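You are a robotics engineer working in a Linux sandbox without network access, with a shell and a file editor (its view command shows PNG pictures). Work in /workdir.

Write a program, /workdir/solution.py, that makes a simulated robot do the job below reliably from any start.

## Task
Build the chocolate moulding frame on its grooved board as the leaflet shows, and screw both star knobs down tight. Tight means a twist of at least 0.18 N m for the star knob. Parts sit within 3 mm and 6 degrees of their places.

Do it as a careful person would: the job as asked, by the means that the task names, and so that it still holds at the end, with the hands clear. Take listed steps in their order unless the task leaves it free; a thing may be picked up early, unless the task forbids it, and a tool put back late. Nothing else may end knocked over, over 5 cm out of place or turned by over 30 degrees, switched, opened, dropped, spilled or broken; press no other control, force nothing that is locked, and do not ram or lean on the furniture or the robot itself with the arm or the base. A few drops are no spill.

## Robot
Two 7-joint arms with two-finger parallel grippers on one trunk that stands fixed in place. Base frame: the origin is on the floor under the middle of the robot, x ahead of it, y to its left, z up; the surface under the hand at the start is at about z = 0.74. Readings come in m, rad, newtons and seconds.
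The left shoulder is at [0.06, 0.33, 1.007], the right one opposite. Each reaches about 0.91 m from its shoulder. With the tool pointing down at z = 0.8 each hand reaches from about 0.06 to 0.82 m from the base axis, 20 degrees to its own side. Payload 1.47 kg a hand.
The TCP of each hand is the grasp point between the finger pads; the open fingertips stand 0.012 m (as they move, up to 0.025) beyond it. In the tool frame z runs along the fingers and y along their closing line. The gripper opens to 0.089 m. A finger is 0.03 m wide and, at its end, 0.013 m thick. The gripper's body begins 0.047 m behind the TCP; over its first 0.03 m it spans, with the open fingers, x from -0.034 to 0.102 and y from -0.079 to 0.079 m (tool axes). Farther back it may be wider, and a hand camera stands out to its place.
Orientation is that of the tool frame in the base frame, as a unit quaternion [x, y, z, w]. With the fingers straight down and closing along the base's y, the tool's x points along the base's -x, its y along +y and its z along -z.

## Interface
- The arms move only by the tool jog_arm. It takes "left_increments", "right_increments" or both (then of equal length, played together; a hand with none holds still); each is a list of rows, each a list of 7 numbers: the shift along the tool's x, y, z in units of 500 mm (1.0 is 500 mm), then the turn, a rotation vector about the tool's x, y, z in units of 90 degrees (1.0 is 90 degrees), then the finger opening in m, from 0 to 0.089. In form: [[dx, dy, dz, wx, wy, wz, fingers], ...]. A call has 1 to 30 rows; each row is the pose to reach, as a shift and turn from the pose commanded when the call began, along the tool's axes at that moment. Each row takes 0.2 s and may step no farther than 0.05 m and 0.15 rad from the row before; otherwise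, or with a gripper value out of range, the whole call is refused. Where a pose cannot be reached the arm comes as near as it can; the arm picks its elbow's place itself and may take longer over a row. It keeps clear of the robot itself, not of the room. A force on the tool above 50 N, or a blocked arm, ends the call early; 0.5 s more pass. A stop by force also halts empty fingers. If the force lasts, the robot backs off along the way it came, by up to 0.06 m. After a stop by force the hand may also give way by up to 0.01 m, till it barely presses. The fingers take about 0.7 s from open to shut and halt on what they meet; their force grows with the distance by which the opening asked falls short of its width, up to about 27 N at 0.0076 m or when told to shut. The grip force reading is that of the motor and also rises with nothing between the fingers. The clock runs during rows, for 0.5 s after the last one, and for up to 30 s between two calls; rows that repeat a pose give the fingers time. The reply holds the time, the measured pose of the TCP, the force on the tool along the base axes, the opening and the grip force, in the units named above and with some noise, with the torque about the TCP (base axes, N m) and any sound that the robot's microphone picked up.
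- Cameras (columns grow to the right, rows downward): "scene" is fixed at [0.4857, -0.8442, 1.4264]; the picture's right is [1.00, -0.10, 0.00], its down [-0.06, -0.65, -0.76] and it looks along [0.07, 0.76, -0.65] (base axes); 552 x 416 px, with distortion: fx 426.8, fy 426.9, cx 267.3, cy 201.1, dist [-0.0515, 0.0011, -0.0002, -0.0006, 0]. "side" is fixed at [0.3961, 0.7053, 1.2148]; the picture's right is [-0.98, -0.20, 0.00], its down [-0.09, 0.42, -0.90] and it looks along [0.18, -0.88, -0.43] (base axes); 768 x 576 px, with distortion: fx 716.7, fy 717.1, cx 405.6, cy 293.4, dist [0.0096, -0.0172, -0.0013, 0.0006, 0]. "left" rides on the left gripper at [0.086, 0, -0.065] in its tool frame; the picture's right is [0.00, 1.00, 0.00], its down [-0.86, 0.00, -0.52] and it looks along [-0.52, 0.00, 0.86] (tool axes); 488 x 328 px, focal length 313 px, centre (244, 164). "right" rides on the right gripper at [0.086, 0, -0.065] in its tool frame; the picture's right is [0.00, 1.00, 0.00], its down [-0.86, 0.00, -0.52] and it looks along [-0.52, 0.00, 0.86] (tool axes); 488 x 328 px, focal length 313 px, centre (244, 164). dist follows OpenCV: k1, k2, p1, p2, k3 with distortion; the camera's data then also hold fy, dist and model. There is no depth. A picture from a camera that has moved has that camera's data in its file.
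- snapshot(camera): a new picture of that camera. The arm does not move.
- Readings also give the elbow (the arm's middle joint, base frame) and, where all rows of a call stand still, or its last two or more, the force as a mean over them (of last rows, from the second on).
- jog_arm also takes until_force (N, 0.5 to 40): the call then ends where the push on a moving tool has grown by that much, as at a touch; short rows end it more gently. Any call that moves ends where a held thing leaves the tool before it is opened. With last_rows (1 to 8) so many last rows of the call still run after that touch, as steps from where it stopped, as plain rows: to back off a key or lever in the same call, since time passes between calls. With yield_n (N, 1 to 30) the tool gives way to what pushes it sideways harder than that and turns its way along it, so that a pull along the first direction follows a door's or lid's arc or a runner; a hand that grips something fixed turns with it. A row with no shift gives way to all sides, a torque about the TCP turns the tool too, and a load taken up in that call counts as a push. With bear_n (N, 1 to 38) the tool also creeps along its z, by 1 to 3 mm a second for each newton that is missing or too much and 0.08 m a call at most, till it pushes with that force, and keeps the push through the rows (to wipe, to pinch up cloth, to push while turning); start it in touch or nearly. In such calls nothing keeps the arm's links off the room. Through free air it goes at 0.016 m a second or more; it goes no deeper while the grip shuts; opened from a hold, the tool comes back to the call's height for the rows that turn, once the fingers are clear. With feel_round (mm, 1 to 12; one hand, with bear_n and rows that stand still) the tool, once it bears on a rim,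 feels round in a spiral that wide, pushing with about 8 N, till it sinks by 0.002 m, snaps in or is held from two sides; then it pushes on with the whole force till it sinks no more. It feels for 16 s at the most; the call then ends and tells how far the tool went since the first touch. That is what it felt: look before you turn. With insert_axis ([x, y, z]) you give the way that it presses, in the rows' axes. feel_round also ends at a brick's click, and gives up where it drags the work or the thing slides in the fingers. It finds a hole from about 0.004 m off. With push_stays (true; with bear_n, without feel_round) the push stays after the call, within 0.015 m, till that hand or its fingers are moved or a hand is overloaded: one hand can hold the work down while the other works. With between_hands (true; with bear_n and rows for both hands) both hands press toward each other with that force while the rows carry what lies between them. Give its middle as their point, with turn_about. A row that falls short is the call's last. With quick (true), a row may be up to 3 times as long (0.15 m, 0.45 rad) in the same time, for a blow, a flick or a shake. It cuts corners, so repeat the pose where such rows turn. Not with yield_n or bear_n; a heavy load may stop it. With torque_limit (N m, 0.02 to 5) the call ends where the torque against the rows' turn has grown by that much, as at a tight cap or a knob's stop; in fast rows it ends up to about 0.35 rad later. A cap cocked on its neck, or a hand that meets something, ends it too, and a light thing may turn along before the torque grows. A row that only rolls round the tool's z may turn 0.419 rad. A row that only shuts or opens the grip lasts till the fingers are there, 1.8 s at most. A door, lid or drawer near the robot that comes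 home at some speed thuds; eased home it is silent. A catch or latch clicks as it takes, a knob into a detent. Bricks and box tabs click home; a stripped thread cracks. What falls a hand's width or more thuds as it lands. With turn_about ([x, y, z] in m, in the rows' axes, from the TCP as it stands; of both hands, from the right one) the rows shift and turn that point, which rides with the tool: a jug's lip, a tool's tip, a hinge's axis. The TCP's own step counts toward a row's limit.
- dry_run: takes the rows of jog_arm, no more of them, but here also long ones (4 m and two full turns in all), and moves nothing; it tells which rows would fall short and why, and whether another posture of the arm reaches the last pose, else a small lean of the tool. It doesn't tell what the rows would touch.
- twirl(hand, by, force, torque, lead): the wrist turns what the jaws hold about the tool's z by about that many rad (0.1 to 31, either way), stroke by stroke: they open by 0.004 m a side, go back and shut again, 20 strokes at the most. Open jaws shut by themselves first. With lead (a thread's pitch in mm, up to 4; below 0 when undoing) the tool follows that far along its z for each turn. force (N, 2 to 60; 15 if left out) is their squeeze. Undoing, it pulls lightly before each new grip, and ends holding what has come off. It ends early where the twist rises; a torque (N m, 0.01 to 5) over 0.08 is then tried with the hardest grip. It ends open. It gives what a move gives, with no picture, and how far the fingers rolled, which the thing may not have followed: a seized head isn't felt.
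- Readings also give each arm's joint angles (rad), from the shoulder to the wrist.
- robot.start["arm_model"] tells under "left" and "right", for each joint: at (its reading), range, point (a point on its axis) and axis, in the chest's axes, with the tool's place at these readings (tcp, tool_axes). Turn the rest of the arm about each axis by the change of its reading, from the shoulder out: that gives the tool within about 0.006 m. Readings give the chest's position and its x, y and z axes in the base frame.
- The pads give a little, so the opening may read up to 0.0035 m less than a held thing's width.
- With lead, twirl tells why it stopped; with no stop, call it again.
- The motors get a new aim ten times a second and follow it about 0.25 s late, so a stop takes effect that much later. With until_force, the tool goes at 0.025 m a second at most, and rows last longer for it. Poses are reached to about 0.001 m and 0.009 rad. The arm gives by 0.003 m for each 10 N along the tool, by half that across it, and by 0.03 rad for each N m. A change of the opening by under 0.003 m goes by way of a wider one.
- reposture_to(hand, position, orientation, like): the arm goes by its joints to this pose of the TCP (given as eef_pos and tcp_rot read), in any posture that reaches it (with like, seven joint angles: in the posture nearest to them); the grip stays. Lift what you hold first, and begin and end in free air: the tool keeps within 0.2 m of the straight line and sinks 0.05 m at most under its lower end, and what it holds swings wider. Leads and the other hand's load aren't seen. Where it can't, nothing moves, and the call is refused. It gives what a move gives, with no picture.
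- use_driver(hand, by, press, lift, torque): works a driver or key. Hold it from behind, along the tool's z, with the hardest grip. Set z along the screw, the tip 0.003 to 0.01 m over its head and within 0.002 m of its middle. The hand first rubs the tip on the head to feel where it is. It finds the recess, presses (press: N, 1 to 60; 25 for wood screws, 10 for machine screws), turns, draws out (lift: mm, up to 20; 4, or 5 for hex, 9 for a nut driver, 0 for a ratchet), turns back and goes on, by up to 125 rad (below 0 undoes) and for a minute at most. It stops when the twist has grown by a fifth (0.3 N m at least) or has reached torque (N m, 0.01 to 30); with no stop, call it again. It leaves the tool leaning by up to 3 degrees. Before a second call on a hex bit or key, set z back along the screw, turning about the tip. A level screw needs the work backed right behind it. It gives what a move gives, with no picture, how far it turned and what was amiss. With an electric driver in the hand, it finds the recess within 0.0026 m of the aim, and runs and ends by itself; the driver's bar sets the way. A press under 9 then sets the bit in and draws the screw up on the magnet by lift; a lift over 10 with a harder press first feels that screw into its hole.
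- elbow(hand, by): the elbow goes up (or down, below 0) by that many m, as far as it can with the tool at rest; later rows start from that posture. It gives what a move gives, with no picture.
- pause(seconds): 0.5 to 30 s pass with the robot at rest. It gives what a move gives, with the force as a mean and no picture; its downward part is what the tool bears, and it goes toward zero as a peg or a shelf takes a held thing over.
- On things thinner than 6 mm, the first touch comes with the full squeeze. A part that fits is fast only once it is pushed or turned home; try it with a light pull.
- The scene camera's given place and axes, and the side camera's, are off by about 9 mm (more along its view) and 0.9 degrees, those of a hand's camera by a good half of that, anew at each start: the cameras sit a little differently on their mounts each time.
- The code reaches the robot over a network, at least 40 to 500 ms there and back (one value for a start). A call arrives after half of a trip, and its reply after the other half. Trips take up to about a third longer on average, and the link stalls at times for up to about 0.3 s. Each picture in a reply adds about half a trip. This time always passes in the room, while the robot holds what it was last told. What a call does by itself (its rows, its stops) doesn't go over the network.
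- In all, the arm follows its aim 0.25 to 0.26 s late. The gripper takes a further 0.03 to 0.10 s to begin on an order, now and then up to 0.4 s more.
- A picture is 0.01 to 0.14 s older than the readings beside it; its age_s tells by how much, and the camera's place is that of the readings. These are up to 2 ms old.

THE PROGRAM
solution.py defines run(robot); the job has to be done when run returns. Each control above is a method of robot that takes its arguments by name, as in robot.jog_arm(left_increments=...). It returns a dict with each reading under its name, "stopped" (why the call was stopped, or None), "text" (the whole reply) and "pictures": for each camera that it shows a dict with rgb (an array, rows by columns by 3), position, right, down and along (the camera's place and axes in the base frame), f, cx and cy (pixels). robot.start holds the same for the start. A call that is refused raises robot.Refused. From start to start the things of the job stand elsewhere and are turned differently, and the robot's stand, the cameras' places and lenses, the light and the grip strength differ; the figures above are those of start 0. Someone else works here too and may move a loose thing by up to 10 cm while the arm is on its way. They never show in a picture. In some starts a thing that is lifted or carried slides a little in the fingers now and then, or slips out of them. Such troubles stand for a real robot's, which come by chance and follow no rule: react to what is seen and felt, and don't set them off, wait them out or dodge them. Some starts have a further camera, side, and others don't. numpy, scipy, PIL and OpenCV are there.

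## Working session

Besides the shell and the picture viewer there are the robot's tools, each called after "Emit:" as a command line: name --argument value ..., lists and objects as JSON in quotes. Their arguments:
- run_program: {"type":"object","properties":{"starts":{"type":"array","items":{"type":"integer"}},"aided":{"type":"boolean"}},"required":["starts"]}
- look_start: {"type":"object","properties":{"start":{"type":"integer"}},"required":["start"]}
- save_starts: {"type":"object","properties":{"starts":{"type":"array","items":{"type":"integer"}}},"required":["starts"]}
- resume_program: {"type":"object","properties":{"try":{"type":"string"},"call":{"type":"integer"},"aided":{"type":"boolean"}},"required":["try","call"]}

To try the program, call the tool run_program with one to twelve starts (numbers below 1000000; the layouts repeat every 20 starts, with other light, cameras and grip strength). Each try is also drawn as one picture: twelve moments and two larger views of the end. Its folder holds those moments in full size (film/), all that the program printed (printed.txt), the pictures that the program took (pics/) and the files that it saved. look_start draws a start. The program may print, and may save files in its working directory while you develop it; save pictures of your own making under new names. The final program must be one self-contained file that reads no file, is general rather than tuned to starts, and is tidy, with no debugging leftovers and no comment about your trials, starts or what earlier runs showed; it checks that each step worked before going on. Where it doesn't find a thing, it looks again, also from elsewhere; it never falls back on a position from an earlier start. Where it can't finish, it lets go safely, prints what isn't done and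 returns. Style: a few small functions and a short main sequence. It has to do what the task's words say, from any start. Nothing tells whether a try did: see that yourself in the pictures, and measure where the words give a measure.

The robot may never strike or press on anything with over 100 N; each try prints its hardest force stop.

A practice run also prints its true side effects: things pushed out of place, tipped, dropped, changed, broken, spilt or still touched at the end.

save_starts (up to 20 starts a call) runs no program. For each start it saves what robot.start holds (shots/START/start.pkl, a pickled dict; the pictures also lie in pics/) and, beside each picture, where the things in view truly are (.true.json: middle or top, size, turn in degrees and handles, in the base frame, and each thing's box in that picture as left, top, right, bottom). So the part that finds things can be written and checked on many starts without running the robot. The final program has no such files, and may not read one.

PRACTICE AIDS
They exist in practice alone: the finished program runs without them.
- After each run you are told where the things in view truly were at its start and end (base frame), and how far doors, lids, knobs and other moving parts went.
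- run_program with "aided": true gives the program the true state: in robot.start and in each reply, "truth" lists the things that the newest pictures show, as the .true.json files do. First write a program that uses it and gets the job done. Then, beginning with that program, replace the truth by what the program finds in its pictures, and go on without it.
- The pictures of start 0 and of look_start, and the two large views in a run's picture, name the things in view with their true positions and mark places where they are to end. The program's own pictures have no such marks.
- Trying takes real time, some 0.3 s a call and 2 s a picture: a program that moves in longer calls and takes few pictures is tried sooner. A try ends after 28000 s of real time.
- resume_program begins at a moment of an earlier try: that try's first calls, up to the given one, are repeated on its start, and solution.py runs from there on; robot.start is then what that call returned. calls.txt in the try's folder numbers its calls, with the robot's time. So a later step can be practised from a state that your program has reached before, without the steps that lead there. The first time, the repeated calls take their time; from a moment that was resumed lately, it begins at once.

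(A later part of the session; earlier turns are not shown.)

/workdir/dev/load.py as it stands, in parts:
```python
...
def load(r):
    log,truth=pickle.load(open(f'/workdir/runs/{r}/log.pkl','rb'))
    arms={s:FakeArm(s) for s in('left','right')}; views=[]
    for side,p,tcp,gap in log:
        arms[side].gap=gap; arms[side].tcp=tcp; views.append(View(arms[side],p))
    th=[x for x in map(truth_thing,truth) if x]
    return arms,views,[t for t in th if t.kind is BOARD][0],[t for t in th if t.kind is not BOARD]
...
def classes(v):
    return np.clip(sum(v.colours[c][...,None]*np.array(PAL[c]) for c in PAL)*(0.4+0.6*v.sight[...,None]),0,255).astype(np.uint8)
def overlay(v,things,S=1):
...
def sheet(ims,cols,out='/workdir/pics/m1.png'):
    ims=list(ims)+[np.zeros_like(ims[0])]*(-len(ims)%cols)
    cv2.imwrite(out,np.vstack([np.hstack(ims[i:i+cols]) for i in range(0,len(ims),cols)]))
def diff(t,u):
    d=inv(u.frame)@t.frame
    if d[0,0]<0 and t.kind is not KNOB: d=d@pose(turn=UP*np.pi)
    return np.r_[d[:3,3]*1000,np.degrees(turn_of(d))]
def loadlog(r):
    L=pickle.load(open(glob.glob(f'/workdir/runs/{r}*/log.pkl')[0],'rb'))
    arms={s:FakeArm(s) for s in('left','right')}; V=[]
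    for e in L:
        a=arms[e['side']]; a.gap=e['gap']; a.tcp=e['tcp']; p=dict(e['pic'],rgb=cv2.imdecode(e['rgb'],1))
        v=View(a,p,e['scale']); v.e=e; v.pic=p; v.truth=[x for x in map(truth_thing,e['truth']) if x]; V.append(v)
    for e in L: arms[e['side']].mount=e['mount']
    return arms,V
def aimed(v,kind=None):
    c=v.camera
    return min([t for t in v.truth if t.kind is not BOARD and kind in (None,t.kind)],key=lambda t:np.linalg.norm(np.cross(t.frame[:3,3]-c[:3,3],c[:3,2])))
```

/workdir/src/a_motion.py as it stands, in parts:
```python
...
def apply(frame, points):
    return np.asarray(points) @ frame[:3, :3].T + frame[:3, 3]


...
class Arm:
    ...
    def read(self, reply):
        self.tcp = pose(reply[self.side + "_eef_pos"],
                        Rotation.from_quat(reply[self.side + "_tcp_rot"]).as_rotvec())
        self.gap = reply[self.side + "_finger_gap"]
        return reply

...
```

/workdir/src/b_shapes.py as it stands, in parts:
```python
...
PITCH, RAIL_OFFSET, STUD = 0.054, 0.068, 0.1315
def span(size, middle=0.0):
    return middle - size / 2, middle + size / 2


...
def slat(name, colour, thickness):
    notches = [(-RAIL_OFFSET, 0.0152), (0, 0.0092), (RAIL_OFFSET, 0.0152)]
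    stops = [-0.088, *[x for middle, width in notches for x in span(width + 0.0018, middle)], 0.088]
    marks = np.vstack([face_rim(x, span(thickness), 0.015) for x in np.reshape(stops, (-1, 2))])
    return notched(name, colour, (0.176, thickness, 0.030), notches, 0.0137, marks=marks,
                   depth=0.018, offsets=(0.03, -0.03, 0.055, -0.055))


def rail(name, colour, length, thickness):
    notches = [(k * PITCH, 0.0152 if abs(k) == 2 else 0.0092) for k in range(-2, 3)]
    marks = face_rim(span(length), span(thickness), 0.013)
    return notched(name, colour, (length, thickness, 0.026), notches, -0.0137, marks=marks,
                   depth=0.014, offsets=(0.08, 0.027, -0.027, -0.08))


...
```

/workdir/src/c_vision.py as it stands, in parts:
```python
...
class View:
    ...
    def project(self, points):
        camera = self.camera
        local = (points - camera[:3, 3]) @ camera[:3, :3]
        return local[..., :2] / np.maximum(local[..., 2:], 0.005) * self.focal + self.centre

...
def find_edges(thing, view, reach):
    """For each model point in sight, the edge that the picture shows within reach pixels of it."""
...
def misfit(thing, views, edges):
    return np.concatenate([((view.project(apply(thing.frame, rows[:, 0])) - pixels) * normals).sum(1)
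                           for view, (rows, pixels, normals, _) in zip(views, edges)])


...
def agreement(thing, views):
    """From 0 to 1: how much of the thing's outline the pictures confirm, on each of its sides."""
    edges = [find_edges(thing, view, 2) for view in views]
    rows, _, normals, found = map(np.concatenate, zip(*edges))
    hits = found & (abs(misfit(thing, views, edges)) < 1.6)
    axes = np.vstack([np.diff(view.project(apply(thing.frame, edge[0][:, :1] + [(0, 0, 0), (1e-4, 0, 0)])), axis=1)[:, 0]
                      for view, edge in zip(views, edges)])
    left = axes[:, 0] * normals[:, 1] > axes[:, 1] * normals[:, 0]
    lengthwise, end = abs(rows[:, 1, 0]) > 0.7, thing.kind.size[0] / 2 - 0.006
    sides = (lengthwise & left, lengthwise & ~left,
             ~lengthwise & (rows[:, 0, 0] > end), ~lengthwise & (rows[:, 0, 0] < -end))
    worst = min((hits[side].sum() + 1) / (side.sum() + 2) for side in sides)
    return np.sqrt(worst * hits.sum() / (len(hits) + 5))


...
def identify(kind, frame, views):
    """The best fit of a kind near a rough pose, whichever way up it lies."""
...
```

```bash
cd /workdir; cat src/f_main.py dev/log.py dev/load.py
```

```text
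# ---------------------------------------------------------------- handling

TWIST = 0.3
THREAD_PITCH = 1.25
MEETING = (0.45, 0.0, 0.98)


def close_on(arm, goal, width, name):
    """Feel the way to a tool pose and shut the fingers on something that wide."""
    start, opening = arm.tcp, arm.opening
    arm.move(goal, step=0.004, until_force=6)
    if distance(arm.tcp, goal) < 0.004:
        arm.grip(0.0)
        if abs(arm.gap - width) < 0.003:
            return
        arm.grip(max(opening, arm.gap + 0.006))
    arm.move(start, step=0.008)
    raise Mishap(f"the fingers didn't get hold of the {name}")


def grasp(bench, part, grip):
    """Take hold of a part after a last look at it; gives the way out."""
    arm = bench.use(grip.arm)
    arm.opening = grip.opening
    out = unit(np.cross((part.frame @ grip.leant)[:3, 1], np.cross(UP, (part.frame @ grip.leant)[:3, 1])))
    arm.travel(pose(0.05 * out) @ part.frame @ grip.leant)
    view, = bench.unhidden(part, [photo(arm, 0.6)])
    align(part, [view], NEAR, (6, 4, 2))
    if confirmed([(part, view)]) < 0.45:
        raise Mishap(f"the {part.kind.name} has been moved")
    goal = part.frame @ grip.leant
    arm.settle(pose(0.022 * out) @ goal)
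    close_on(arm, goal, grip.width, part.kind.name)
    arm.held = Thing(part.kind, inv(grip.hold))
    bench.loose.remove(part)
    return out


def lift(arm, out):
    if not arm.move(pose(0.03 * out) @ arm.tcp, step=0.005, until_force=15):
        arm.release()
        raise Mishap("a part is caught and won't lift")


def fit_in_hand(held, tcp, view):
    """Where a picture shows the held part: as it was unless a slide between the pads fits clearly better."""
    closing = abs(held.frame[1, :3])
    slack = np.r_[0.0005 + 0.005 * (1 - closing), 0.004 + 0.08 * closing]
    best = held.moved(tcp)
    align(best, [view], np.minimum(slack, [0.001] * 3 + [0.005] * 3), (6, 4, 2))
    best.score = confirmed([(best, view)]) + 0.08
    for along, deeper, pitch in product((0, -0.008, 0.008), (0, 0.005), (0, -0.2, 0.2)):
        if best.score < 0.95:
            fit = held.moved(tcp @ pose((along, 0, deeper + 0.018), (0, pitch, 0)) @ pose(-UP * 0.018))
            align(fit, [view], slack, (10, 6, 4, 2))
            fit.score = confirmed([(fit, view)]) - 0.3 * np.linalg.norm(turn_of(inv(fit.frame) @ tcp @ held.frame))
            best = max(best, fit, key=lambda thing: thing.score)
    return best


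def look_in_hand(arm):
    """See how the held part sits in the fingers by now; gives the picture without the part."""
    view = photo(arm, 0.5)
    part = fit_in_hand(arm.held, arm.tcp, view)
    if part.score < 0.45:
        raise Mishap(f"the {part.kind.name} sits askew in the fingers")
    arm.held = part.moved(inv(arm.tcp))
    return view.without(part.solids())


def put_aside(bench, arm):
    goal = free_spot(bench, bench.use(arm))
    arm.travel(raised(goal, 0.03))
    arm.move(raised(goal, -0.004), step=0.003, until_force=6)
    bench.loose.append(arm.held.moved(arm.tcp))
    arm.release()


def insert(bench, arm, seat):
    """Carry the held part to its seat and lower it in; False if this grip doesn't serve."""
    for height, last in ((0.075, False), (seat.drop + 0.01, False), (seat.drop + 0.007, True)):
        goal = seat_pose(arm, inv(arm.held.frame), bench.seated(seat), arm.tcp)
        if goal is None or (seat.kind is KNOB and goal[2, 2] > -0.995):
            return False
        if last:
            arm.settle(raised(goal, height))
        else:
            arm.travel(raised(goal, height))
            if not bench.unmoved(look_in_hand(arm)):
                raise Mishap("the board has been moved")
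    arm.move(raised(goal, -0.003), step=0.003, until_force=8)
    return True


def screw_down(bench, arm, seat):
    """Turn the gripped knob until it is tight."""
    arm.held = None
    for _ in range(6):
        reply = arm.read(arm.robot.twirl(hand=arm.side, by=25, lead=THREAD_PITCH, torque=TWIST))
        if reply["stopped"]:
            break
    arm.release()
    if "torque" not in str(reply["stopped"]):
        raise Mishap("the star knob didn't come tight")


def hand_over(bench, giver):
    """Pass the held part to the other hand, which takes it a quarter turn nearer to its top."""
    taker, = (arm for arm in bench.arms if arm is not giver)
    kind, upright = giver.held.kind, giver.held.frame
    facing = inv(upright) @ FINGERS_DOWN
    side = max((quarter @ turn for quarter in QUARTERS for turn in kind.turns),
               key=lambda turn: np.trace(inv(turn) @ facing))
    tilt = pose(MEETING, (-giver.sign * np.pi / 4, 0, 0))
    turn = max(kind.turns[::-1], key=lambda turn: round((tilt @ turn @ inv(side))[1, 2] * taker.sign, 1))
    giver.travel(pose(MEETING) @ turn @ inv(side) @ inv(upright))
    giver.travel(tilt @ turn @ inv(side) @ inv(upright))
    look_in_hand(giver)
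    part = giver.held.moved(giver.tcp)
    taken = side @ inv(turn) @ QUARTERS[giver.sign] @ turn @ kind.turns[1]
    apart = 0.085 - abs(inv(giver.held.frame)[0, 3])
    hold = hold_on(kind, taken, next(offset for offset in kind.offsets + (apart,) if offset >= max(apart, 0.02)))
    width = section(kind, taken)[0]
    taker.opening = width + 0.022
    taker.travel(part.frame @ hold @ pose(-UP * 0.12))
    taker.settle(part.frame @ hold @ pose(-UP * 0.03))
    close_on(taker, part.frame @ hold, width, kind.name)
    taker.held, giver.held = Thing(kind, inv(hold)), None
    giver.grip(giver.gap + 0.02)
    giver.move(giver.tcp @ pose(-UP * 0.1), step=0.015)
    bench.use(taker).travel(pose(MEETING) @ turn @ kind.turns[1] @ inv(taken) @ hold)
    return taker


def advance(bench, seat, chance):
    """Bring one part to the seat, or one move nearer to it."""
    part = bench.next_part(seat)
    if seat.kind is not KNOB and bench.sits(part, seat):
        bench.loose.remove(part)
        bench.filled.append(seat)
        return
    grip = choose_grip(bench, part, seat, chance)
    arm = grip.arm
    lift(arm, grasp(bench, part, grip))
    while part.kind is not KNOB and arm.held.frame[2, 2] > -0.6:
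        arm = hand_over(bench, arm)
    in_the_way = any(map(bench.on_board, bench.loose))
    if part.kind is not seat.kind or in_the_way or not insert(bench, arm, seat):
        put_aside(bench, arm)
        return
    if seat.kind is KNOB:
        screw_down(bench, arm, seat)
    else:
        arm.release()
    if not bench.holds(seat):
        raise Mishap(f"the {seat.kind.name} is not home in its place")
    bench.filled.append(seat)


def build(bench):
    """Fill the seats in the leaflet's order; after a mishap, free the hands and look at everything anew."""
    random, mishaps, lost = np.random.default_rng(0), [], True
    for _ in range(80):
        seat = next((seat for seat in SEATS if seat not in bench.filled), None)
        if seat is None:
            return
        if mishaps.count(seat) > 2:
            break
        try:
            if lost:
                for arm in bench.arms:
                    if arm.held:
                        put_aside(bench, arm)
                bench.survey()
                lost = False
            else:
                advance(bench, seat, lambda: 0.3 * mishaps.count(seat) * random.random())
        except Mishap as why:
            print(f"{why}; looking again")
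            mishaps.append(seat)
            lost = True
    raise Stuck("the tries are used up")


def run(robot):
    bench = Bench(robot)
    for arm in bench.arms:
        arm.unfold()
    try:
        build(bench)
        print("The frame is built and both star knobs are tight.")
    except (Stuck, robot.Refused) as why:
        print(f"Stopped: {why}. Not done:", ", ".join(seat.kind.name for seat in SEATS if seat not in bench.filled))
    for arm in bench.arms:
        arm.travel(arm.home)


# ======== dev logging (never part of the final file)
import pickle, time, traceback
_run = run
def run(robot):
    np.set_printoptions(precision=1, suppress=True, linewidth=200)
    G = globals(); S = dict(truth=[], t=0, n=0, calls=0); LOG = []
    KINDS = {k.name: k for k in (CROSS_SLAT, END_SLAT, DIVIDING_RAIL, SIDE_RAIL, CLAMP_BAR, KNOB)}
    def tthing(t):
        if t['name'] == 'grooved board': return Thing(BOARD, pose([*t['centre'][:2], BOARD_TOP], UP*np.radians(t['yaw'])))
        if t['name'] not in KINDS: return None
        return Thing(KINDS[t['name']], pose(t['centre'], UP*np.radians(t['yaw']+(90 if t['name'] == 'clamp bar' else 0)))@pose(turn=(np.radians(t['tilt']), 0, 0)))
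    def vs(u):
        m = [x for x in map(tthing, S['truth']) if x and x.kind is u.kind]
        if not m: return ''
        t = min(m, key=lambda t: distance(t.frame, u.frame))
        d = (u.frame[:3, 3]-t.frame[:3, 3])@pose(turn=UP*yaw_of(u.frame))[:3, :3]*1000
        y = (np.degrees(yaw_of(u.frame)-yaw_of(t.frame))+90) % 180-90
        return f"err{d} yaw{y:.1f} tilt{np.degrees(np.arccos(min(u.frame[2,2],1))):.1f}/{np.degrees(np.arccos(min(t.frame[2,2],1))):.1f}"
    def say(*a): print(f"[{S['t']:.0f}s c{S['calls']} p{S['n']}]", *a)
    _read = Arm.read
    def read(self, reply):
        S['t'] = reply.get('time', 0); S['calls'] += 'text' in reply and reply is not robot.start; S['reply'] = reply
        if reply.get('stopped') and 'as much as was asked' not in reply['stopped']: say('STOP', reply['stopped'][:160])
        if reply.get('sound') or reply.get('sounds') or 'sound' in reply.get('text', '') and reply is not robot.start: say('SOUND', [l for l in reply['text'].split('\n') if 'sound' in l])
        return _read(self, reply)
    Arm.read = read
    CL = open('moves.txt', 'w'); _play = Arm.play
    def play(self, poses, **o):
        try: return _play(self, poses, **o)
        finally:
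            e = inv(self.tcp)@poses[-1]; r = S['reply']
            print(S['calls'], self.side[0], len(poses), '/'.join(f.name for f in traceback.extract_stack()[-5:-1]), np.round(self.tcp[:3, 3]*1000).astype(int), 'err %.1f %.3f' % (np.linalg.norm(e[:3, 3])*1000, np.linalg.norm(turn_of(e))),
                  'tw %.2f st %.3f' % (self.angles(self.tcp)[0]-self.heading(self.tcp), self.stretch(self.tcp)), [round(j, 2) for j in r[self.side+'_joint angles']], r[self.side+'_wrist_force'], 'gap %.1f' % (self.gap*1000), o or '', (r['stopped'] or '')[:70], file=CL, flush=True)
    Arm.play = play
    def photo_(arm, scale=1.0):
        r = robot.snapshot(camera=arm.side); S['truth'] = r.get('truth') or []; S['n'] += 1; S['calls'] += 1
        p = r['pictures'][arm.side]
        LOG.append(dict(side=arm.side, call=S['calls'], pic={k: v for k, v in p.items() if k != 'rgb'}, rgb=cv2.imencode('.png', p['rgb'])[1], tcp=arm.tcp, gap=arm.gap, mount=arm.mount, truth=S['truth'], scale=scale,
                        held=(arm.held.kind.name, arm.held.frame) if arm.held else None, why=[f.name for f in traceback.extract_stack()[-9:-1]]))
        return View(arm, p, scale)
    G['photo'] = photo_
    def wrap(owner, name, after):
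        f = getattr(owner, name) if owner else G[name]
        def g(*a, **k):
            r = f(*a, **k); after(r, *a); return r
        if owner: setattr(owner, name, g)
        else: G[name] = g
    def surveyed(r, b):
        say('survey board', round(b.board.score, 2), vs(b.board), [np.r_[a.mount[:3, 3], turn_of(a.mount)]*1000 for a in b.arms])
        print('     ', '; '.join(f"{t.kind.name} {t.score:.2f} {np.round(t.frame[:3,3]*1000).astype(int)}{'' if t.upright() else ' LYING'}" for t in b.loose))
    wrap(Bench, 'survey', surveyed)
    wrap(Bench, 'inspect', lambda r, b, p: say('inspect', r.kind.name, round(r.score, 2), vs(r)))
    wrap(Bench, 'refit_board', lambda r, b, v: say('  board', round(b.board.score, 2), vs(b.board)))
    def sat(r, b, t, seat):
        if distance(t.frame, b.seated(seat).frame) < 0.03: say('  sits', r, round(t.score, 2), (inv(b.seated(seat).frame)@t.frame)[:3, 3]*1000, vs(t), '| seat', vs(b.seated(seat)))
    wrap(Bench, 'sits', sat)
    wrap(None, 'choose_grip', lambda g, b, p, s, c: say('  grip', g.arm.side, 'hold', inv(g.hold)[:3, 3]*1000, 'pitch %.2f lean %.2f open %.0f' % (np.arccos(min(abs(g.hold[2, 2]), 1)), np.linalg.norm(turn_of(inv(g.hold)@g.leant)), g.opening*1000)))
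    _conf = confirmed
    def conf(pairs, *a):
        r = _conf(pairs, *a); things = pairs[0]; who = traceback.extract_stack()[-2].name
        if who == 'grasp': say('  hover', round(r, 2), vs(things[0]))
        elif who == 'fit_in_hand': S.setdefault('ih', []).append(round(float(r), 2))
        else: S.setdefault('bu', []).append(round(float(r), 2))
        return r
    G['confirmed'] = conf
    _lih = look_in_hand
    def lih(arm):
        before = arm.held.frame; S['ih'] = []
        try: return _lih(arm)
        finally:
            d = arm.held.frame@inv(before)
            say('  in hand', S['ih'][0], max(S['ih']), 'moved', (arm.held.frame-before)[:3, 3]*1000, 'pitch %.1f' % np.degrees(turn_of(d)[1]), vs(arm.held.moved(arm.tcp)))
    G['look_in_hand'] = lih
    def bu(r, *a): say('  board seen', S.pop('bu', None)) if not r or min(S.get('bu', [1])) < 0.7 else S.pop('bu', None)
    wrap(Bench, 'unmoved', bu)
    wrap(None, 'close_on', lambda r, arm, goal, w, n: say('  shut gap %.1f off' % (arm.gap*1000), (inv(goal)@arm.tcp)[:3, 3]*1000))
    wrap(None, 'insert', lambda r, b, arm, seat: say('  inserted', r, 'part at', (inv(b.seated(seat).frame)@arm.tcp@arm.held.frame)[:3, 3]*1000, S['reply'][arm.side+'_wrist_force']) if arm.held else 0)
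    wrap(None, 'put_aside', lambda r, b, arm: say('  put aside', b.loose[-1].frame[:3, 3]*1000))
    wrap(None, 'hand_over', lambda r, b, arm: say('  handed over to', r.side, S['reply'][r.side+'_joint angles']))
    t0 = time.time()
    try: (EXPERIMENT if 'EXPERIMENT' in G else _run)(robot)
    except Exception: traceback.print_exc(file=__import__('sys').stdout)
    say('end, real', round(time.time()-t0), 'cpu', round(time.process_time()))
    pickle.dump(LOG, open('log.pkl', 'wb'))
    print(' '*1500)
import pickle,glob,time,sys
for f in sorted(glob.glob('/workdir/src/*.py')): exec(compile(open(f).read(),f,'exec'))
np.set_printoptions(precision=2,suppress=True,linewidth=200)
class FakeArm:
    def __init__(s,side): s.side=side; s.mount=np.eye(4); s.gap=0.089; s.tints=[]
KINDS={k.name:k for k in (CROSS_SLAT,END_SLAT,DIVIDING_RAIL,SIDE_RAIL,CLAMP_BAR,KNOB)}
DATA=['007_start1','007_start17','007_start3','007_start13','006_start4','006_start15']
def truth_thing(t):
    if t['name']=='grooved board': return Thing(BOARD,pose([*t['centre'][:2],BOARD_TOP],UP*np.radians(t['yaw'])))
    if t['name'] not in KINDS: return None
    return Thing(KINDS[t['name']],pose(t['centre'],UP*np.radians(t['yaw']+(90 if t['name']=='clamp bar' else 0)))@pose(turn=(np.radians(t['tilt']),0,0)))
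def load(r):
    log,truth=pickle.load(open(f'/workdir/runs/{r}/log.pkl','rb'))
    arms={s:FakeArm(s) for s in('left','right')}; views=[]
    for side,p,tcp,gap in log:
        arms[side].gap=gap; arms[side].tcp=tcp; views.append(View(arms[side],p))
    th=[x for x in map(truth_thing,truth) if x]
    return arms,views,[t for t in th if t.kind is BOARD][0],[t for t in th if t.kind is not BOARD]
PAL=dict(table=(200,80,0),board=(0,110,255),pale=(0,255,255),dark=(0,0,200),metal=(255,255,255),black=(0,200,0))
def classes(v):
    return np.clip(sum(v.colours[c][...,None]*np.array(PAL[c]) for c in PAL)*(0.4+0.6*v.sight[...,None]),0,255).astype(np.uint8)
def overlay(v,things,S=1):
    im=cv2.resize(v.rgb[...,::-1].astype(np.uint8),None,fx=S,fy=S,interpolation=cv2.INTER_CUBIC)
    for t in things:
        rows,px,n,ok=find_edges(t,v,2)
        if not len(rows): continue
        q=v.project(apply(t.frame,rows[:,0])); e=abs(((q-px)*n).sum(1))
        for p,o in zip(q,ok&(e<1.3)):
            cv2.circle(im,tuple(np.round((p+0.5)*S-0.5).astype(int).tolist()),S//2,(0,255,0) if o else (255,0,255),-1)
    return im
def sheet(ims,cols,out='/workdir/pics/m1.png'):
    ims=list(ims)+[np.zeros_like(ims[0])]*(-len(ims)%cols)
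    cv2.imwrite(out,np.vstack([np.hstack(ims[i:i+cols]) for i in range(0,len(ims),cols)]))
def diff(t,u):
    d=inv(u.frame)@t.frame
    if d[0,0]<0 and t.kind is not KNOB: d=d@pose(turn=UP*np.pi)
    return np.r_[d[:3,3]*1000,np.degrees(turn_of(d))]
def loadlog(r):
    L=pickle.load(open(glob.glob(f'/workdir/runs/{r}*/log.pkl')[0],'rb'))
    arms={s:FakeArm(s) for s in('left','right')}; V=[]
    for e in L:
        a=arms[e['side']]; a.gap=e['gap']; a.tcp=e['tcp']; p=dict(e['pic'],rgb=cv2.imdecode(e['rgb'],1))
        v=View(a,p,e['scale']); v.e=e; v.pic=p; v.truth=[x for x in map(truth_thing,e['truth']) if x]; V.append(v)
    for e in L: arms[e['side']].mount=e['mount']
    return arms,V
def aimed(v,kind=None):
    c=v.camera
    return min([t for t in v.truth if t.kind is not BOARD and kind in (None,t.kind)],key=lambda t:np.linalg.norm(np.cross(t.frame[:3,3]-c[:3,3],c[:3,2])))
```

```bash
cd /workdir; export OMP_NUM_THREADS=1 OPENBLAS_NUM_THREADS=1; cat dev/t9.py; cat > dev/t10.py <<'E'
exec(open('/workdir/dev/load.py').read())
arms,V=loadlog('011_start0')
ims=[]
for ij in ((27,28),(34,35),(52,53)):
    vs=[V[i] for i in ij]
    t=aimed(vs[0]); f=identify(t.kind,t.frame,vs); print(t.kind.name,f.score,diff(f,t))
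    for v in vs:
        im=overlay(v,[f],2); c=v.project(f.frame[:3,3])*2
        ims.append(im)
sheet(ims,2)
E
python3 dev/t10.py
```

```text
# replay in-hand fits, board checks and inspections from logs against the truth
exec(open('dev/load.py').read())
def nearest(v,u): return min([t for t in v.truth if t.kind is u.kind],key=lambda t:distance(t.frame,u.frame),default=None)
for r in sys.argv[2:]:
    arms,V=loadlog(r); print(r); ims=[]
    class B(Bench):
        def __init__(s,v):
            s.board=[t for t in v.truth if t.kind is BOARD]; s.board=s.board[0] if s.board else None; s.loose=[]; s.filled=[]
            if s.board:
                if s.board.frame[1,0]<0: s.board.frame=s.board.frame@BOARD.turns[1]
                s.filled=[q for q in SEATS if any(t.kind is q.kind and distance(t.frame,s.seated(q).frame)<0.004 for t in v.truth)]
    prev=None
    for i,v in enumerate(V):
        why=v.e['why']
        if v.e['held'] and 'h' in sys.argv[1]:
            h=Thing(KINDS[v.e['held'][0]],v.e['held'][1])
            if V[i-1].e['held']: h=prev
            f=fit_in_hand(h,v.e['tcp'],v); prev=f.moved(inv(v.e['tcp'])); t=nearest(v,f); b=B(v)
            vv=v.without(f.solids()); things=[b.board]+[b.seated(q) for q in b.filled]
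            c=lambda M:round(float(confirmed([(x.moved(M),*b.unhidden(x,[vv])) for x in things],3)),2)
            print(i,f.kind.name,round(f.score,2),'moved',(prev.frame-h.frame)[:3,3]*1000,'%.1f'%np.degrees(turn_of(prev.frame@inv(h.frame))[1]),'err',((f.frame[:3,3]-t.frame[:3,3])@f.frame[:3,:3])*1000 if t else '','board',c(np.eye(4)),[c(pose(d)) for d in((.02,0,0),(0,.054,0),(.04,.03,0))])
            ims.append(overlay(v,[f],2))
        elif 'around' in why and 'i' in sys.argv[1] and not getattr(v,'used',0) and i+1<len(V):
            V[i+1].used=1; t=aimed(v); b=B(v); b.loose=[x for x in v.truth if x.kind is not BOARD]; b.filled=[]
            vs=b.unhidden(t,V[i:i+2]); u=identify(t.kind,t.frame@pose((.001,-.001,0.001)),vs)
            print(i,why[-3],t.kind.name,round(u.score,2),diff(u,t))
    if ims: sheet(ims[::2],4)
cross slat 0.5751402072834616 [-0.59 -0.08 -0.26 -0.45  0.02 -0.38]
cross slat 0.5379403385953501 [-0.11  0.27  0.02 -0.81  0.14 -0.4 ]
cross slat 0.5022096878631707 [-0.69  0.19 -0.11 -0.61 -0.07 -0.33]
```

View /workdir/pics/m1.png

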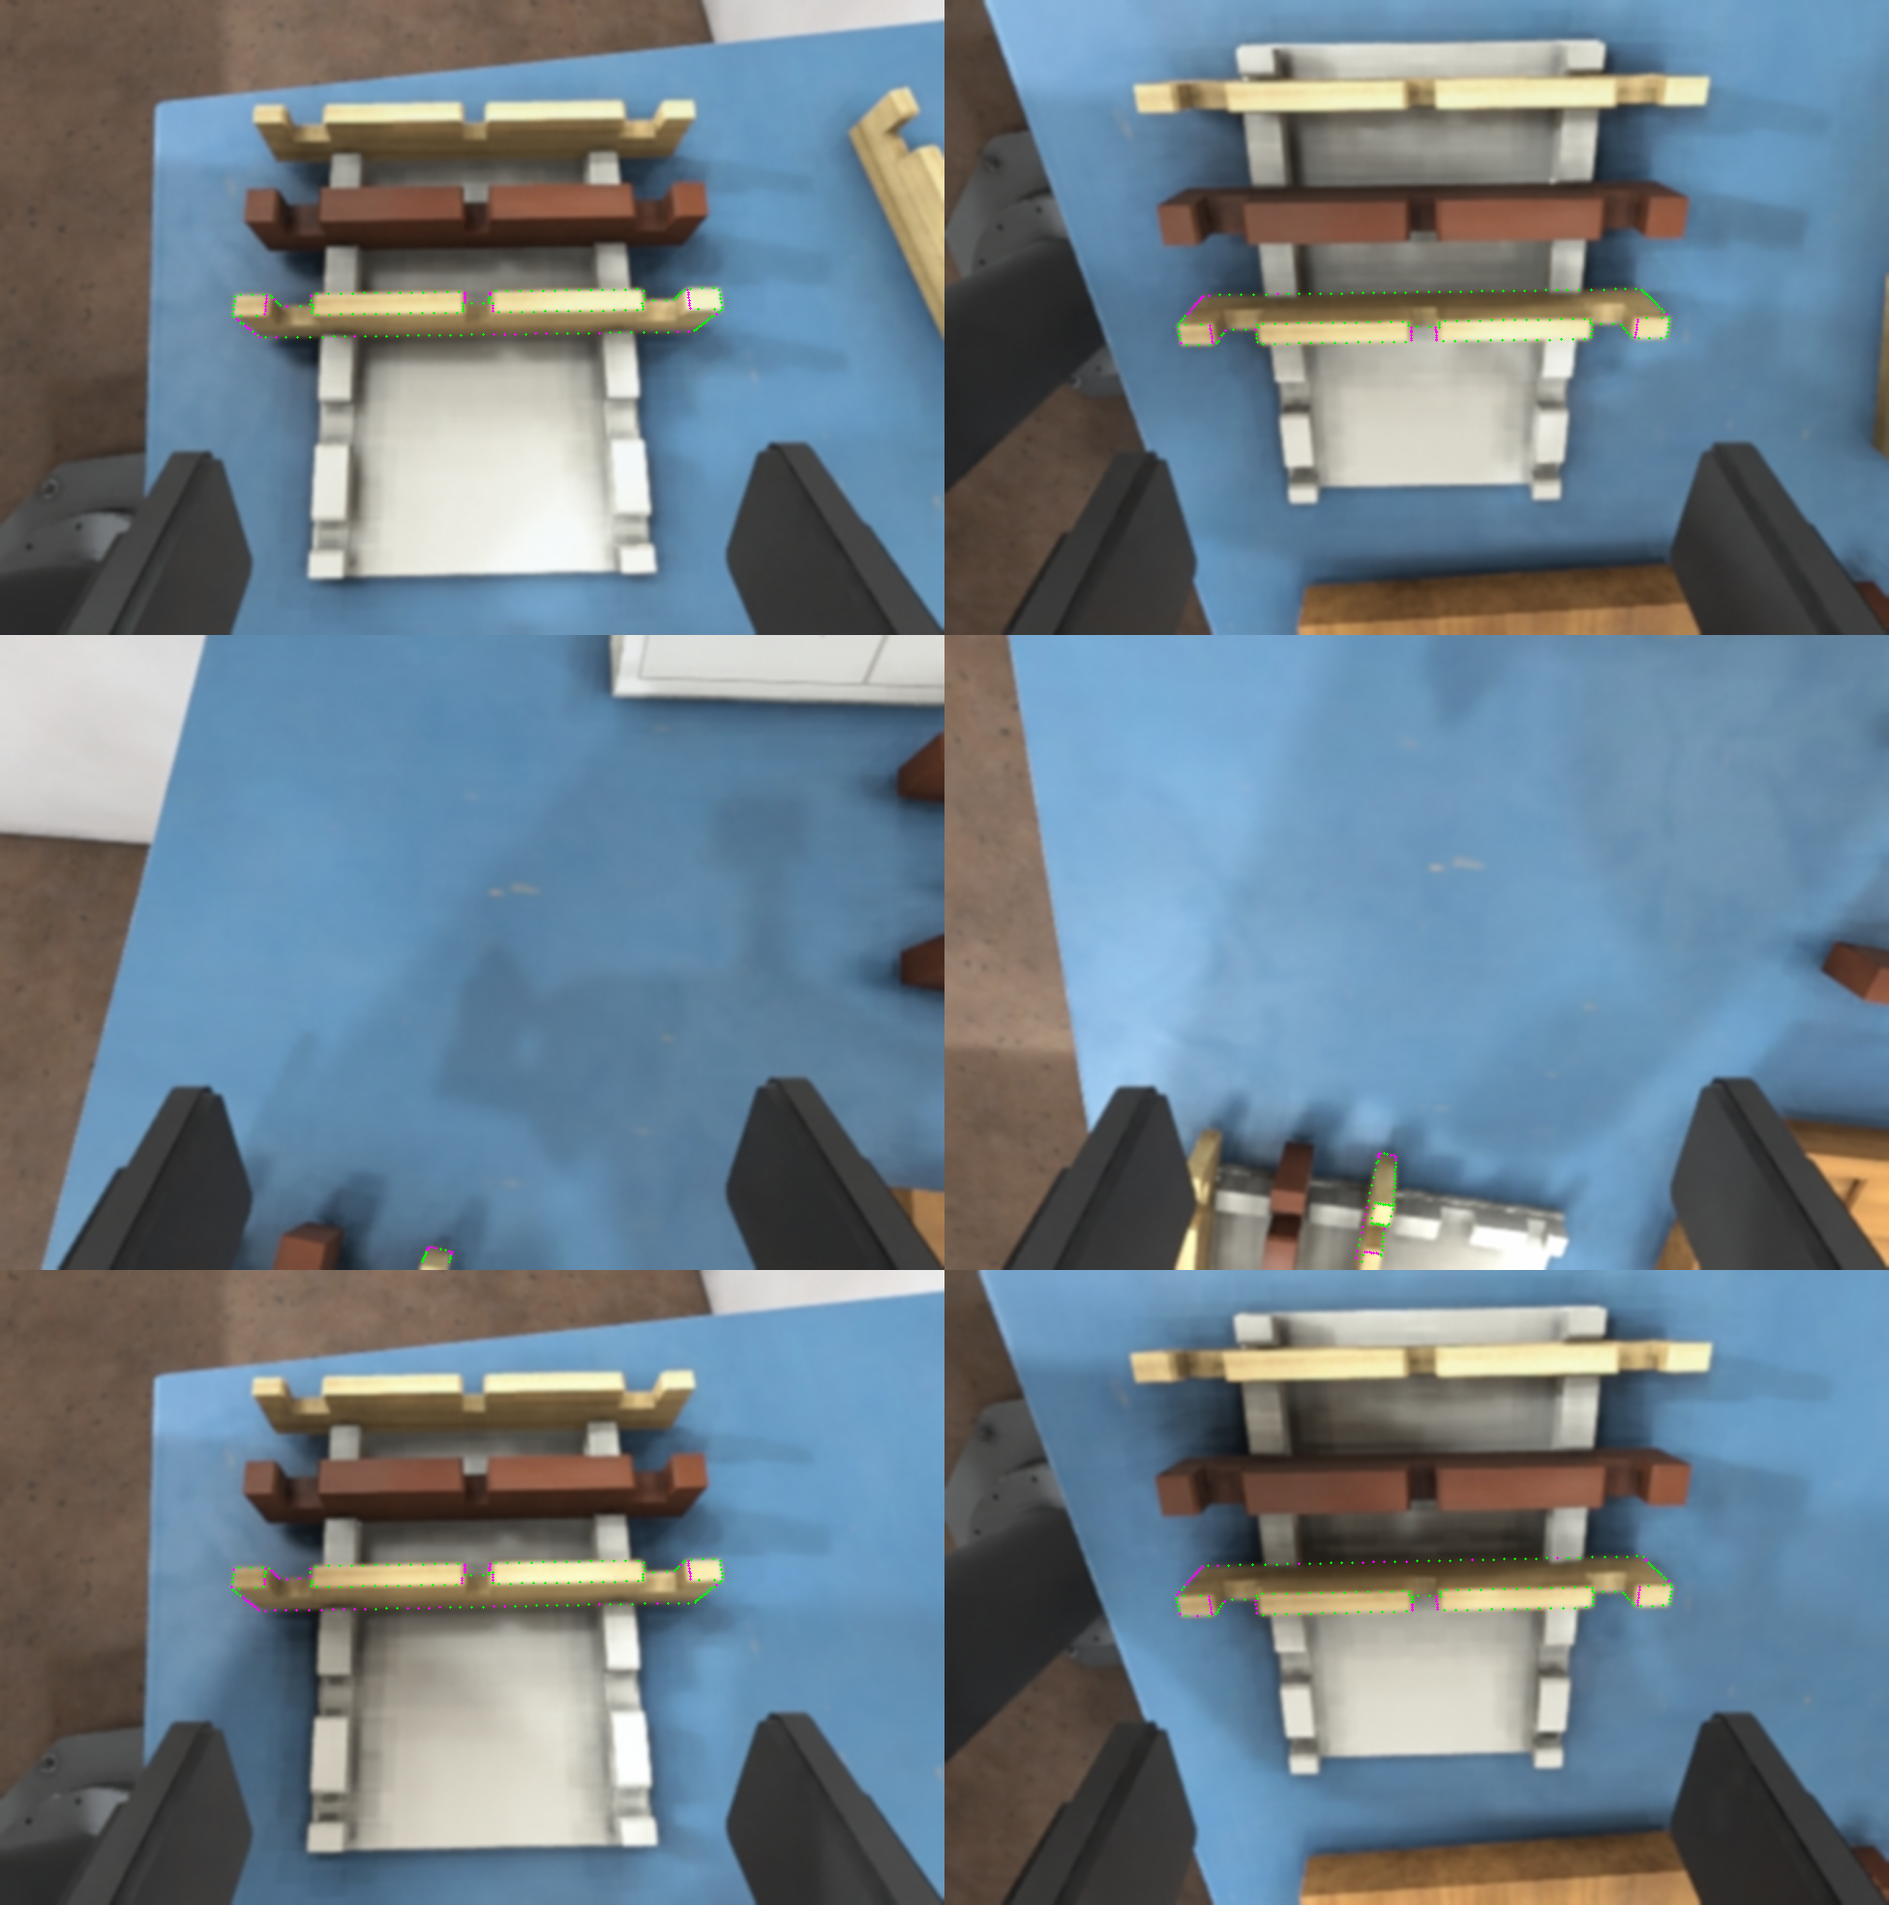

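```bash
cd /workdir; export OMP_NUM_THREADS=1 OPENBLAS_NUM_THREADS=1; cat > dev/t10.py <<'E'
exec(open('/workdir/dev/load.py').read())
from collections import defaultdict
for r in ('011_start0','011_start6','011_start4'):
  arms,V=loadlog(r); acc=defaultdict(list)
  for i,v in enumerate(V[:-1]):
    if 'around' in v.e['why'] and 'inspect' in v.e['why'] and not getattr(v,'used',0):
        V[i+1].used=1; vs=V[i:i+2]
        t=aimed(vs[0])
        if 'slat' not in t.kind.name: continue
        f=identify(t.kind,t.frame,vs)
        for v in vs:
            e=find_edges(f,v,4); rows,px,n,ok=e; m=misfit(f,[v],[e]); 
            for row,o,d in zip(rows,ok,m):
                if abs(row[1,0])<0.7:
                    acc[(t.kind.name,round(abs(row[0,0])*1000,1),'y' if abs(row[1,1])>.7 else 'z', round(row[0,2]*1000) if abs(row[1,1])>.7 else 0)].append(d if o else np.nan)
  print(r)
  for k in sorted(acc):
    a=np.array(acc[k]); 
    if len(a)>15: print('  ',k,len(a),'found %.2f'%np.mean(~np.isnan(a)),'mean %.2f sd %.2f'%(np.nanmean(a),np.nanstd(a)))
E
python3 dev/t10.py 2>/dev/null
```

```text
011_start0
   ('cross slat', np.float64(4.6), 'y', 15) 34 found 1.00 mean 1.46 sd 0.53
   ('cross slat', np.float64(4.6), 'z', 0) 72 found 1.00 mean 1.53 sd 0.66
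   ('cross slat', np.float64(5.5), 'y', 15) 40 found 1.00 mean -0.80 sd 0.91
   ('cross slat', np.float64(59.5), 'y', 15) 41 found 1.00 mean -0.39 sd 0.98
   ('cross slat', np.float64(60.4), 'y', 15) 42 found 1.00 mean 0.86 sd 0.50
   ('cross slat', np.float64(75.6), 'z', 0) 73 found 0.96 mean 1.26 sd 1.63
   ('cross slat', np.float64(76.5), 'y', 15) 102 found 0.88 mean -1.76 sd 1.04
   ('cross slat', np.float64(88.0), 'y', 15) 68 found 0.94 mean -0.04 sd 0.30
   ('cross slat', np.float64(88.0), 'z', 0) 206 found 0.69 mean 0.67 sd 1.23
   ('end slat', np.float64(4.6), 'z', 0) 24 found 0.83 mean 0.20 sd 0.66
   ('end slat', np.float64(5.5), 'y', 15) 36 found 0.94 mean -0.93 sd 1.24
   ('end slat', np.float64(59.5), 'y', 15) 34 found 1.00 mean -0.10 sd 0.55
   ('end slat', np.float64(75.6), 'z', 0) 24 found 1.00 mean 1.04 sd 0.92
   ('end slat', np.float64(76.5), 'y', 15) 56 found 0.89 mean -0.17 sd 0.98
   ('end slat', np.float64(88.0), 'y', 15) 36 found 0.83 mean 0.07 sd 0.33
   ('end slat', np.float64(88.0), 'z', 0) 56 found 0.73 mean 0.65 sd 0.93
011_start6
   ('cross slat', np.float64(4.6), 'y', 15) 33 found 0.79 mean 0.67 sd 1.08
   ('cross slat', np.float64(4.6), 'z', 0) 72 found 0.71 mean 0.38 sd 1.13
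   ('cross slat', np.float64(5.5), 'y', 15) 40 found 1.00 mean -0.25 sd 1.03
   ('cross slat', np.float64(59.5), 'y', 15) 32 found 1.00 mean -0.08 sd 0.47
   ('cross slat', np.float64(60.4), 'y', 15) 42 found 1.00 mean 0.57 sd 0.39
   ('cross slat', np.float64(75.6), 'z', 0) 72 found 1.00 mean 0.63 sd 0.51
   ('cross slat', np.float64(76.5), 'y', 15) 96 found 0.98 mean -1.34 sd 0.93
   ('cross slat', np.float64(88.0), 'y', 15) 60 found 1.00 mean -0.34 sd 0.34
   ('cross slat', np.float64(88.0), 'z', 0) 168 found 1.00 mean 0.07 sd 0.41
   ('end slat', np.float64(4.6), 'y', 15) 19 found 0.84 mean -0.09 sd 0.44
   ('end slat', np.float64(4.6), 'z', 0) 48 found 0.92 mean -0.05 sd 0.44
   ('end slat', np.float64(5.5), 'y', 15) 71 found 1.00 mean -0.00 sd 0.91
   ('end slat', np.float64(59.5), 'y', 15) 67 found 0.99 mean 0.32 sd 0.54
   ('end slat', np.float64(60.4), 'y', 15) 28 found 0.89 mean 1.28 sd 0.76
   ('end slat', np.float64(75.6), 'z', 0) 48 found 1.00 mean 0.31 sd 0.32
   ('end slat', np.float64(76.5), 'y', 15) 112 found 0.92 mean -0.81 sd 1.29
   ('end slat', np.float64(88.0), 'y', 15) 72 found 1.00 mean 0.19 sd 0.41
   ('end slat', np.float64(88.0), 'z', 0) 112 found 0.97 mean 0.35 sd 0.26
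011_start4
   ('cross slat', np.float64(4.6), 'y', 15) 32 found 1.00 mean 0.77 sd 0.93
   ('cross slat', np.float64(4.6), 'z', 0) 72 found 1.00 mean 0.67 sd 0.88
   ('cross slat', np.float64(5.5), 'y', 15) 36 found 1.00 mean -1.12 sd 0.82
   ('cross slat', np.float64(59.5), 'y', 15) 30 found 1.00 mean -0.33 sd 0.62
   ('cross slat', np.float64(60.4), 'y', 15) 41 found 1.00 mean 0.52 sd 0.49
   ('cross slat', np.float64(75.6), 'z', 0) 72 found 0.99 mean 0.93 sd 1.19
   ('cross slat', np.float64(76.5), 'y', 15) 94 found 0.95 mean -1.16 sd 1.21
   ('cross slat', np.float64(88.0), 'y', 15) 60 found 0.97 mean -0.45 sd 0.32
   ('cross slat', np.float64(88.0), 'z', 0) 168 found 0.92 mean 0.45 sd 0.99
   ('end slat', np.float64(4.6), 'y', 15) 22 found 0.82 mean 0.19 sd 0.75
   ('end slat', np.float64(4.6), 'z', 0) 48 found 0.90 mean 0.40 sd 0.74
   ('end slat', np.float64(5.5), 'y', 15) 70 found 0.96 mean -0.92 sd 0.76
   ('end slat', np.float64(59.5), 'y', 15) 68 found 1.00 mean -0.31 sd 0.37
   ('end slat', np.float64(60.4), 'y', 15) 28 found 0.82 mean 0.70 sd 0.44
   ('end slat', np.float64(75.6), 'z', 0) 48 found 1.00 mean 0.71 sd 0.64
   ('end slat', np.float64(76.5), 'y', 15) 111 found 0.89 mean -1.02 sd 1.05
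   ('end slat', np.float64(88.0), 'y', 15) 72 found 0.92 mean 0.26 sd 0.43
   ('end slat', np.float64(88.0), 'z', 0) 112 found 0.98 mean 0.51 sd 0.34
```

```bash
cd /workdir; export OMP_NUM_THREADS=1 OPENBLAS_NUM_THREADS=1; python3 - <<'E'
import re
p='src/b_shapes.py'; s=open(p).read()
s=s.replace("notches = [(-RAIL_OFFSET, 0.0152), (0, 0.0092), (RAIL_OFFSET, 0.0152)]","notches = [(-RAIL_OFFSET, 0.016), (0, 0.010), (RAIL_OFFSET, 0.016)]")
s=s.replace("span(width + 0.0018, middle)","span(width + 0.0002, middle)")
s=s.replace("0.0152 if abs(k) == 2 else 0.0092","0.016 if abs(k) == 2 else 0.010")
open(p,'w').write(s)
p='src/c_vision.py'; s=open(p).read()
s=s.replace("""    edges = [find_edges(thing, view, 2) for view in views]
    rows, _, normals, found = map(np.concatenate, zip(*edges))
    hits = found & (abs(misfit(thing, views, edges)) < 1.6)""","""    edges = [find_edges(thing, view, 2) for view in views]
    rows, _, normals, found = map(np.concatenate, zip(*edges))
    hits = found & (abs(misfit(thing, views, edges)) < 2.1)""")
open(p,'w').write(s)
E
python3 dev/t9.py i 011_start0 011_start6 011_start4 2>/dev/null
```

```text
011_start0
20 inspect end slat 0.7 [-0.23  0.02 -1.2  -0.24 -0.05 -0.44]
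25 holds end slat 0.86 [-0.29 -0.35 -0.94 -0.41  0.1  -0.02]
27 inspect cross slat 0.7 [-0.68 -0.06 -0.28 -0.4  -0.1  -0.36]
32 holds cross slat 0.88 [ 0.36 -0.66 -0.77 -2.36 -0.06  0.1 ]
34 inspect cross slat 0.58 [-0.13  0.18 -0.05 -0.71  0.16 -0.32]
48 holds end slat 0.87 [-0.16 -0.47 -0.92 -0.58  0.06 -0.09]
50 holds cross slat 0.84 [ 0.81 -0.59 -0.85 -2.2   0.07 -0.02]
52 inspect cross slat 0.54 [-0.65  0.19 -0.13 -0.57 -0.05 -0.33]
66 holds end slat 0.88 [ 0.01 -0.39 -1.   -0.18 -0.01  0.  ]
68 holds cross slat 0.84 [ 0.42  0.08 -1.28  1.2   0.06  0.07]
70 inspect cross slat 0.68 [-0.73  0.49 -0.11 -0.29 -0.02 -0.35]
011_start6
20 inspect end slat 0.88 [ 0.06 -0.22  0.02  0.15  0.02  0.13]
25 holds end slat 0.86 [ 0.13 -0.71 -1.54 -0.58 -0.08 -0.23]
27 inspect cross slat 0.92 [-0.02  0.08 -0.78 -0.05 -0.01  0.22]
32 holds cross slat 0.86 [ 0.02  0.24 -0.54 -0.49  0.03 -0.04]
34 inspect cross slat 0.93 [ 0.01  0.29  0.01 -0.03  0.2   0.2 ]
39 holds cross slat 0.85 [-0.17 -0.47 -0.09 -2.79 -0.16 -0.06]
41 inspect cross slat 0.92 [-0.47  0.52 -0.76  0.12 -0.04  0.29]
46 holds cross slat 0.83 [-0.5  -0.78 -1.03 -2.72  0.12 -0.24]
48 inspect end slat 0.96 [-0.79 -0.18  0.49  0.08 -0.11  0.4 ]
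53 holds end slat 0.87 [-0.54  0.12 -0.26 -0.08 -0.02 -0.02]
55 inspect side rail 0.84 [ 0.02  0.36 -0.27  0.32  0.07  0.33]
60 holds side rail 0.85 [ 0.55 -0.34 -0.57 -0.34  0.05 -0.12]
62 inspect dividing rail 0.86 [-0.18  0.27  0.01  0.    0.07  0.35]
67 holds dividing rail 0.78 [-0.77  0.15 -0.4   0.35 -0.15 -0.16]
69 inspect side rail 0.79 [-0.05  0.21 -0.23  0.55  0.05  0.34]
74 holds side rail 0.84 [-0.12 -0.72 -0.94  0.39 -0.05 -0.19]
76 inspect clamp bar 0.96 [-0.02  0.19 -0.5  -0.15  0.1   0.18]
91 holds side rail 0.81 [-0.15 -0.72 -0.23 -0.62 -0.1  -0.17]
93 holds cross slat 0.61 [-0.9  -0.33  0.13 -2.14 -0.17 -0.08]
95 holds side rail 0.83 [-0.22 -0.54 -0.71  0.05 -0.04 -0.17]
97 inspect clamp bar 0.95 [ 0.41  0.19 -0.34  1.31  0.05 -0.19]
102 holds clamp bar 0.87 [-0.01 -0.38 -0.06  0.69 -0.04 -0.18]
104 inspect clamp bar 0.94 [-0.31 -0.31  0.02 -1.3   0.04 -0.38]
120 holds clamp bar 0.86 [ 0.24 -0.24 -0.3   0.5  -0.06 -0.17]
122 inspect clamp bar 0.94 [ 0.1  -0.23  0.12 -0.19  0.12 -0.35]
138 holds clamp bar 0.86 [ 0.06 -0.33 -0.39 -0.02 -0.04 -0.18]
140 inspect clamp bar 0.96 [ 0.17 -0.65 -0.58 -0.36  0.17 -0.15]
011_start4
20 inspect end slat 0.92 [ 0.04 -0.61 -0.11 -0.43  0.29  0.21]
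25 holds end slat 0.84 [-0.41 -0.27 -1.24 -0.21  0.05 -0.39]
27 inspect cross slat 0.89 [ 0.03  0.3  -0.32 -0.3  -0.04  0.16]
32 holds cross slat 0.86 [ 0.14 -0.06 -1.35  2.48  0.03 -0.26]
34 inspect cross slat 0.92 [-0.36 -0.09 -0.86 -0.4  -0.    0.27]
39 holds cross slat 0.87 [-0.53 -0.59  0.32 -2.14 -0.23 -0.13]
41 inspect cross slat 0.8 [-0.96  0.58 -0.92 -0.05 -0.12  0.43]
46 holds cross slat 0.87 [-0.49  1.22 -0.11  2.66 -0.1  -0.22]
48 inspect end slat 0.89 [-0.37  0.47 -0.74  0.03  0.01  0.15]
53 holds end slat 0.83 [-0.33 -0.32 -0.73  0.42  0.26 -0.27]
55 inspect side rail 0.86 [ 0.52  0.52  0.13  0.2  -0.05 -0.07]
60 holds side rail 0.77 [ 0.79  0.11  0.1   0.63 -0.1  -0.12]
62 inspect dividing rail 0.86 [ 0.56  0.37 -0.25 -0.32 -0.02  0.46]
67 holds dividing rail 0.82 [ 0.58 -0.7  -0.23 -0.27 -0.2  -0.29]
69 inspect side rail 0.87 [ 0.07  0.03 -0.84  0.08 -0.04  0.03]
74 holds side rail 0.83 [-0.01  0.15 -0.6   0.22 -0.14 -0.3 ]
76 inspect clamp bar 0.9 [ 0.37 -0.6  -0.83  1.8   0.09 -0.06]
81 holds clamp bar 0.87 [-0.09  0.09 -0.88  0.03 -0.03 -0.5 ]
83 inspect clamp bar 0.94 [ 0.08 -0.77 -0.49 -0.63  0.08 -0.31]
99 holds clamp bar 0.87 [-0.24  0.05 -0.71  0.12 -0.07 -0.49]
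101 inspect clamp bar 0.94 [-0.68  0.08 -0.64  0.89 -0.07  0.25]
117 holds clamp bar 0.88 [-0.35  0.01 -1.12  0.16 -0.17 -0.48]
119 inspect clamp bar 0.94 [-0.76  0.25 -0.94  0.37 -0.06  0.15]
```

```bash
cd /workdir; export OMP_NUM_THREADS=1 OPENBLAS_NUM_THREADS=1; cat > dev/t10.py <<'E'
exec(open('/workdir/dev/load.py').read())
arms,V=loadlog('011_start0')
vs=V[52:54]; t=aimed(vs[0]); f=identify(t.kind,t.frame,vs); ims=[]
for v in vs:
    c=v.project(apply(f.frame,np.array([(0.08,0,0),(-0.08,0,0)]))).astype(int)
    o=overlay(v,[f],6); k=cv2.resize(classes(v),None,fx=6,fy=6,interpolation=0)
    for x,y in c:
        ims+=[im[(y-25)*6:(y+25)*6,(x-30)*6:(x+30)*6] for im in (o,k)]
sheet(ims,4)
E
python3 dev/t10.py
```

```text
(no output)
```

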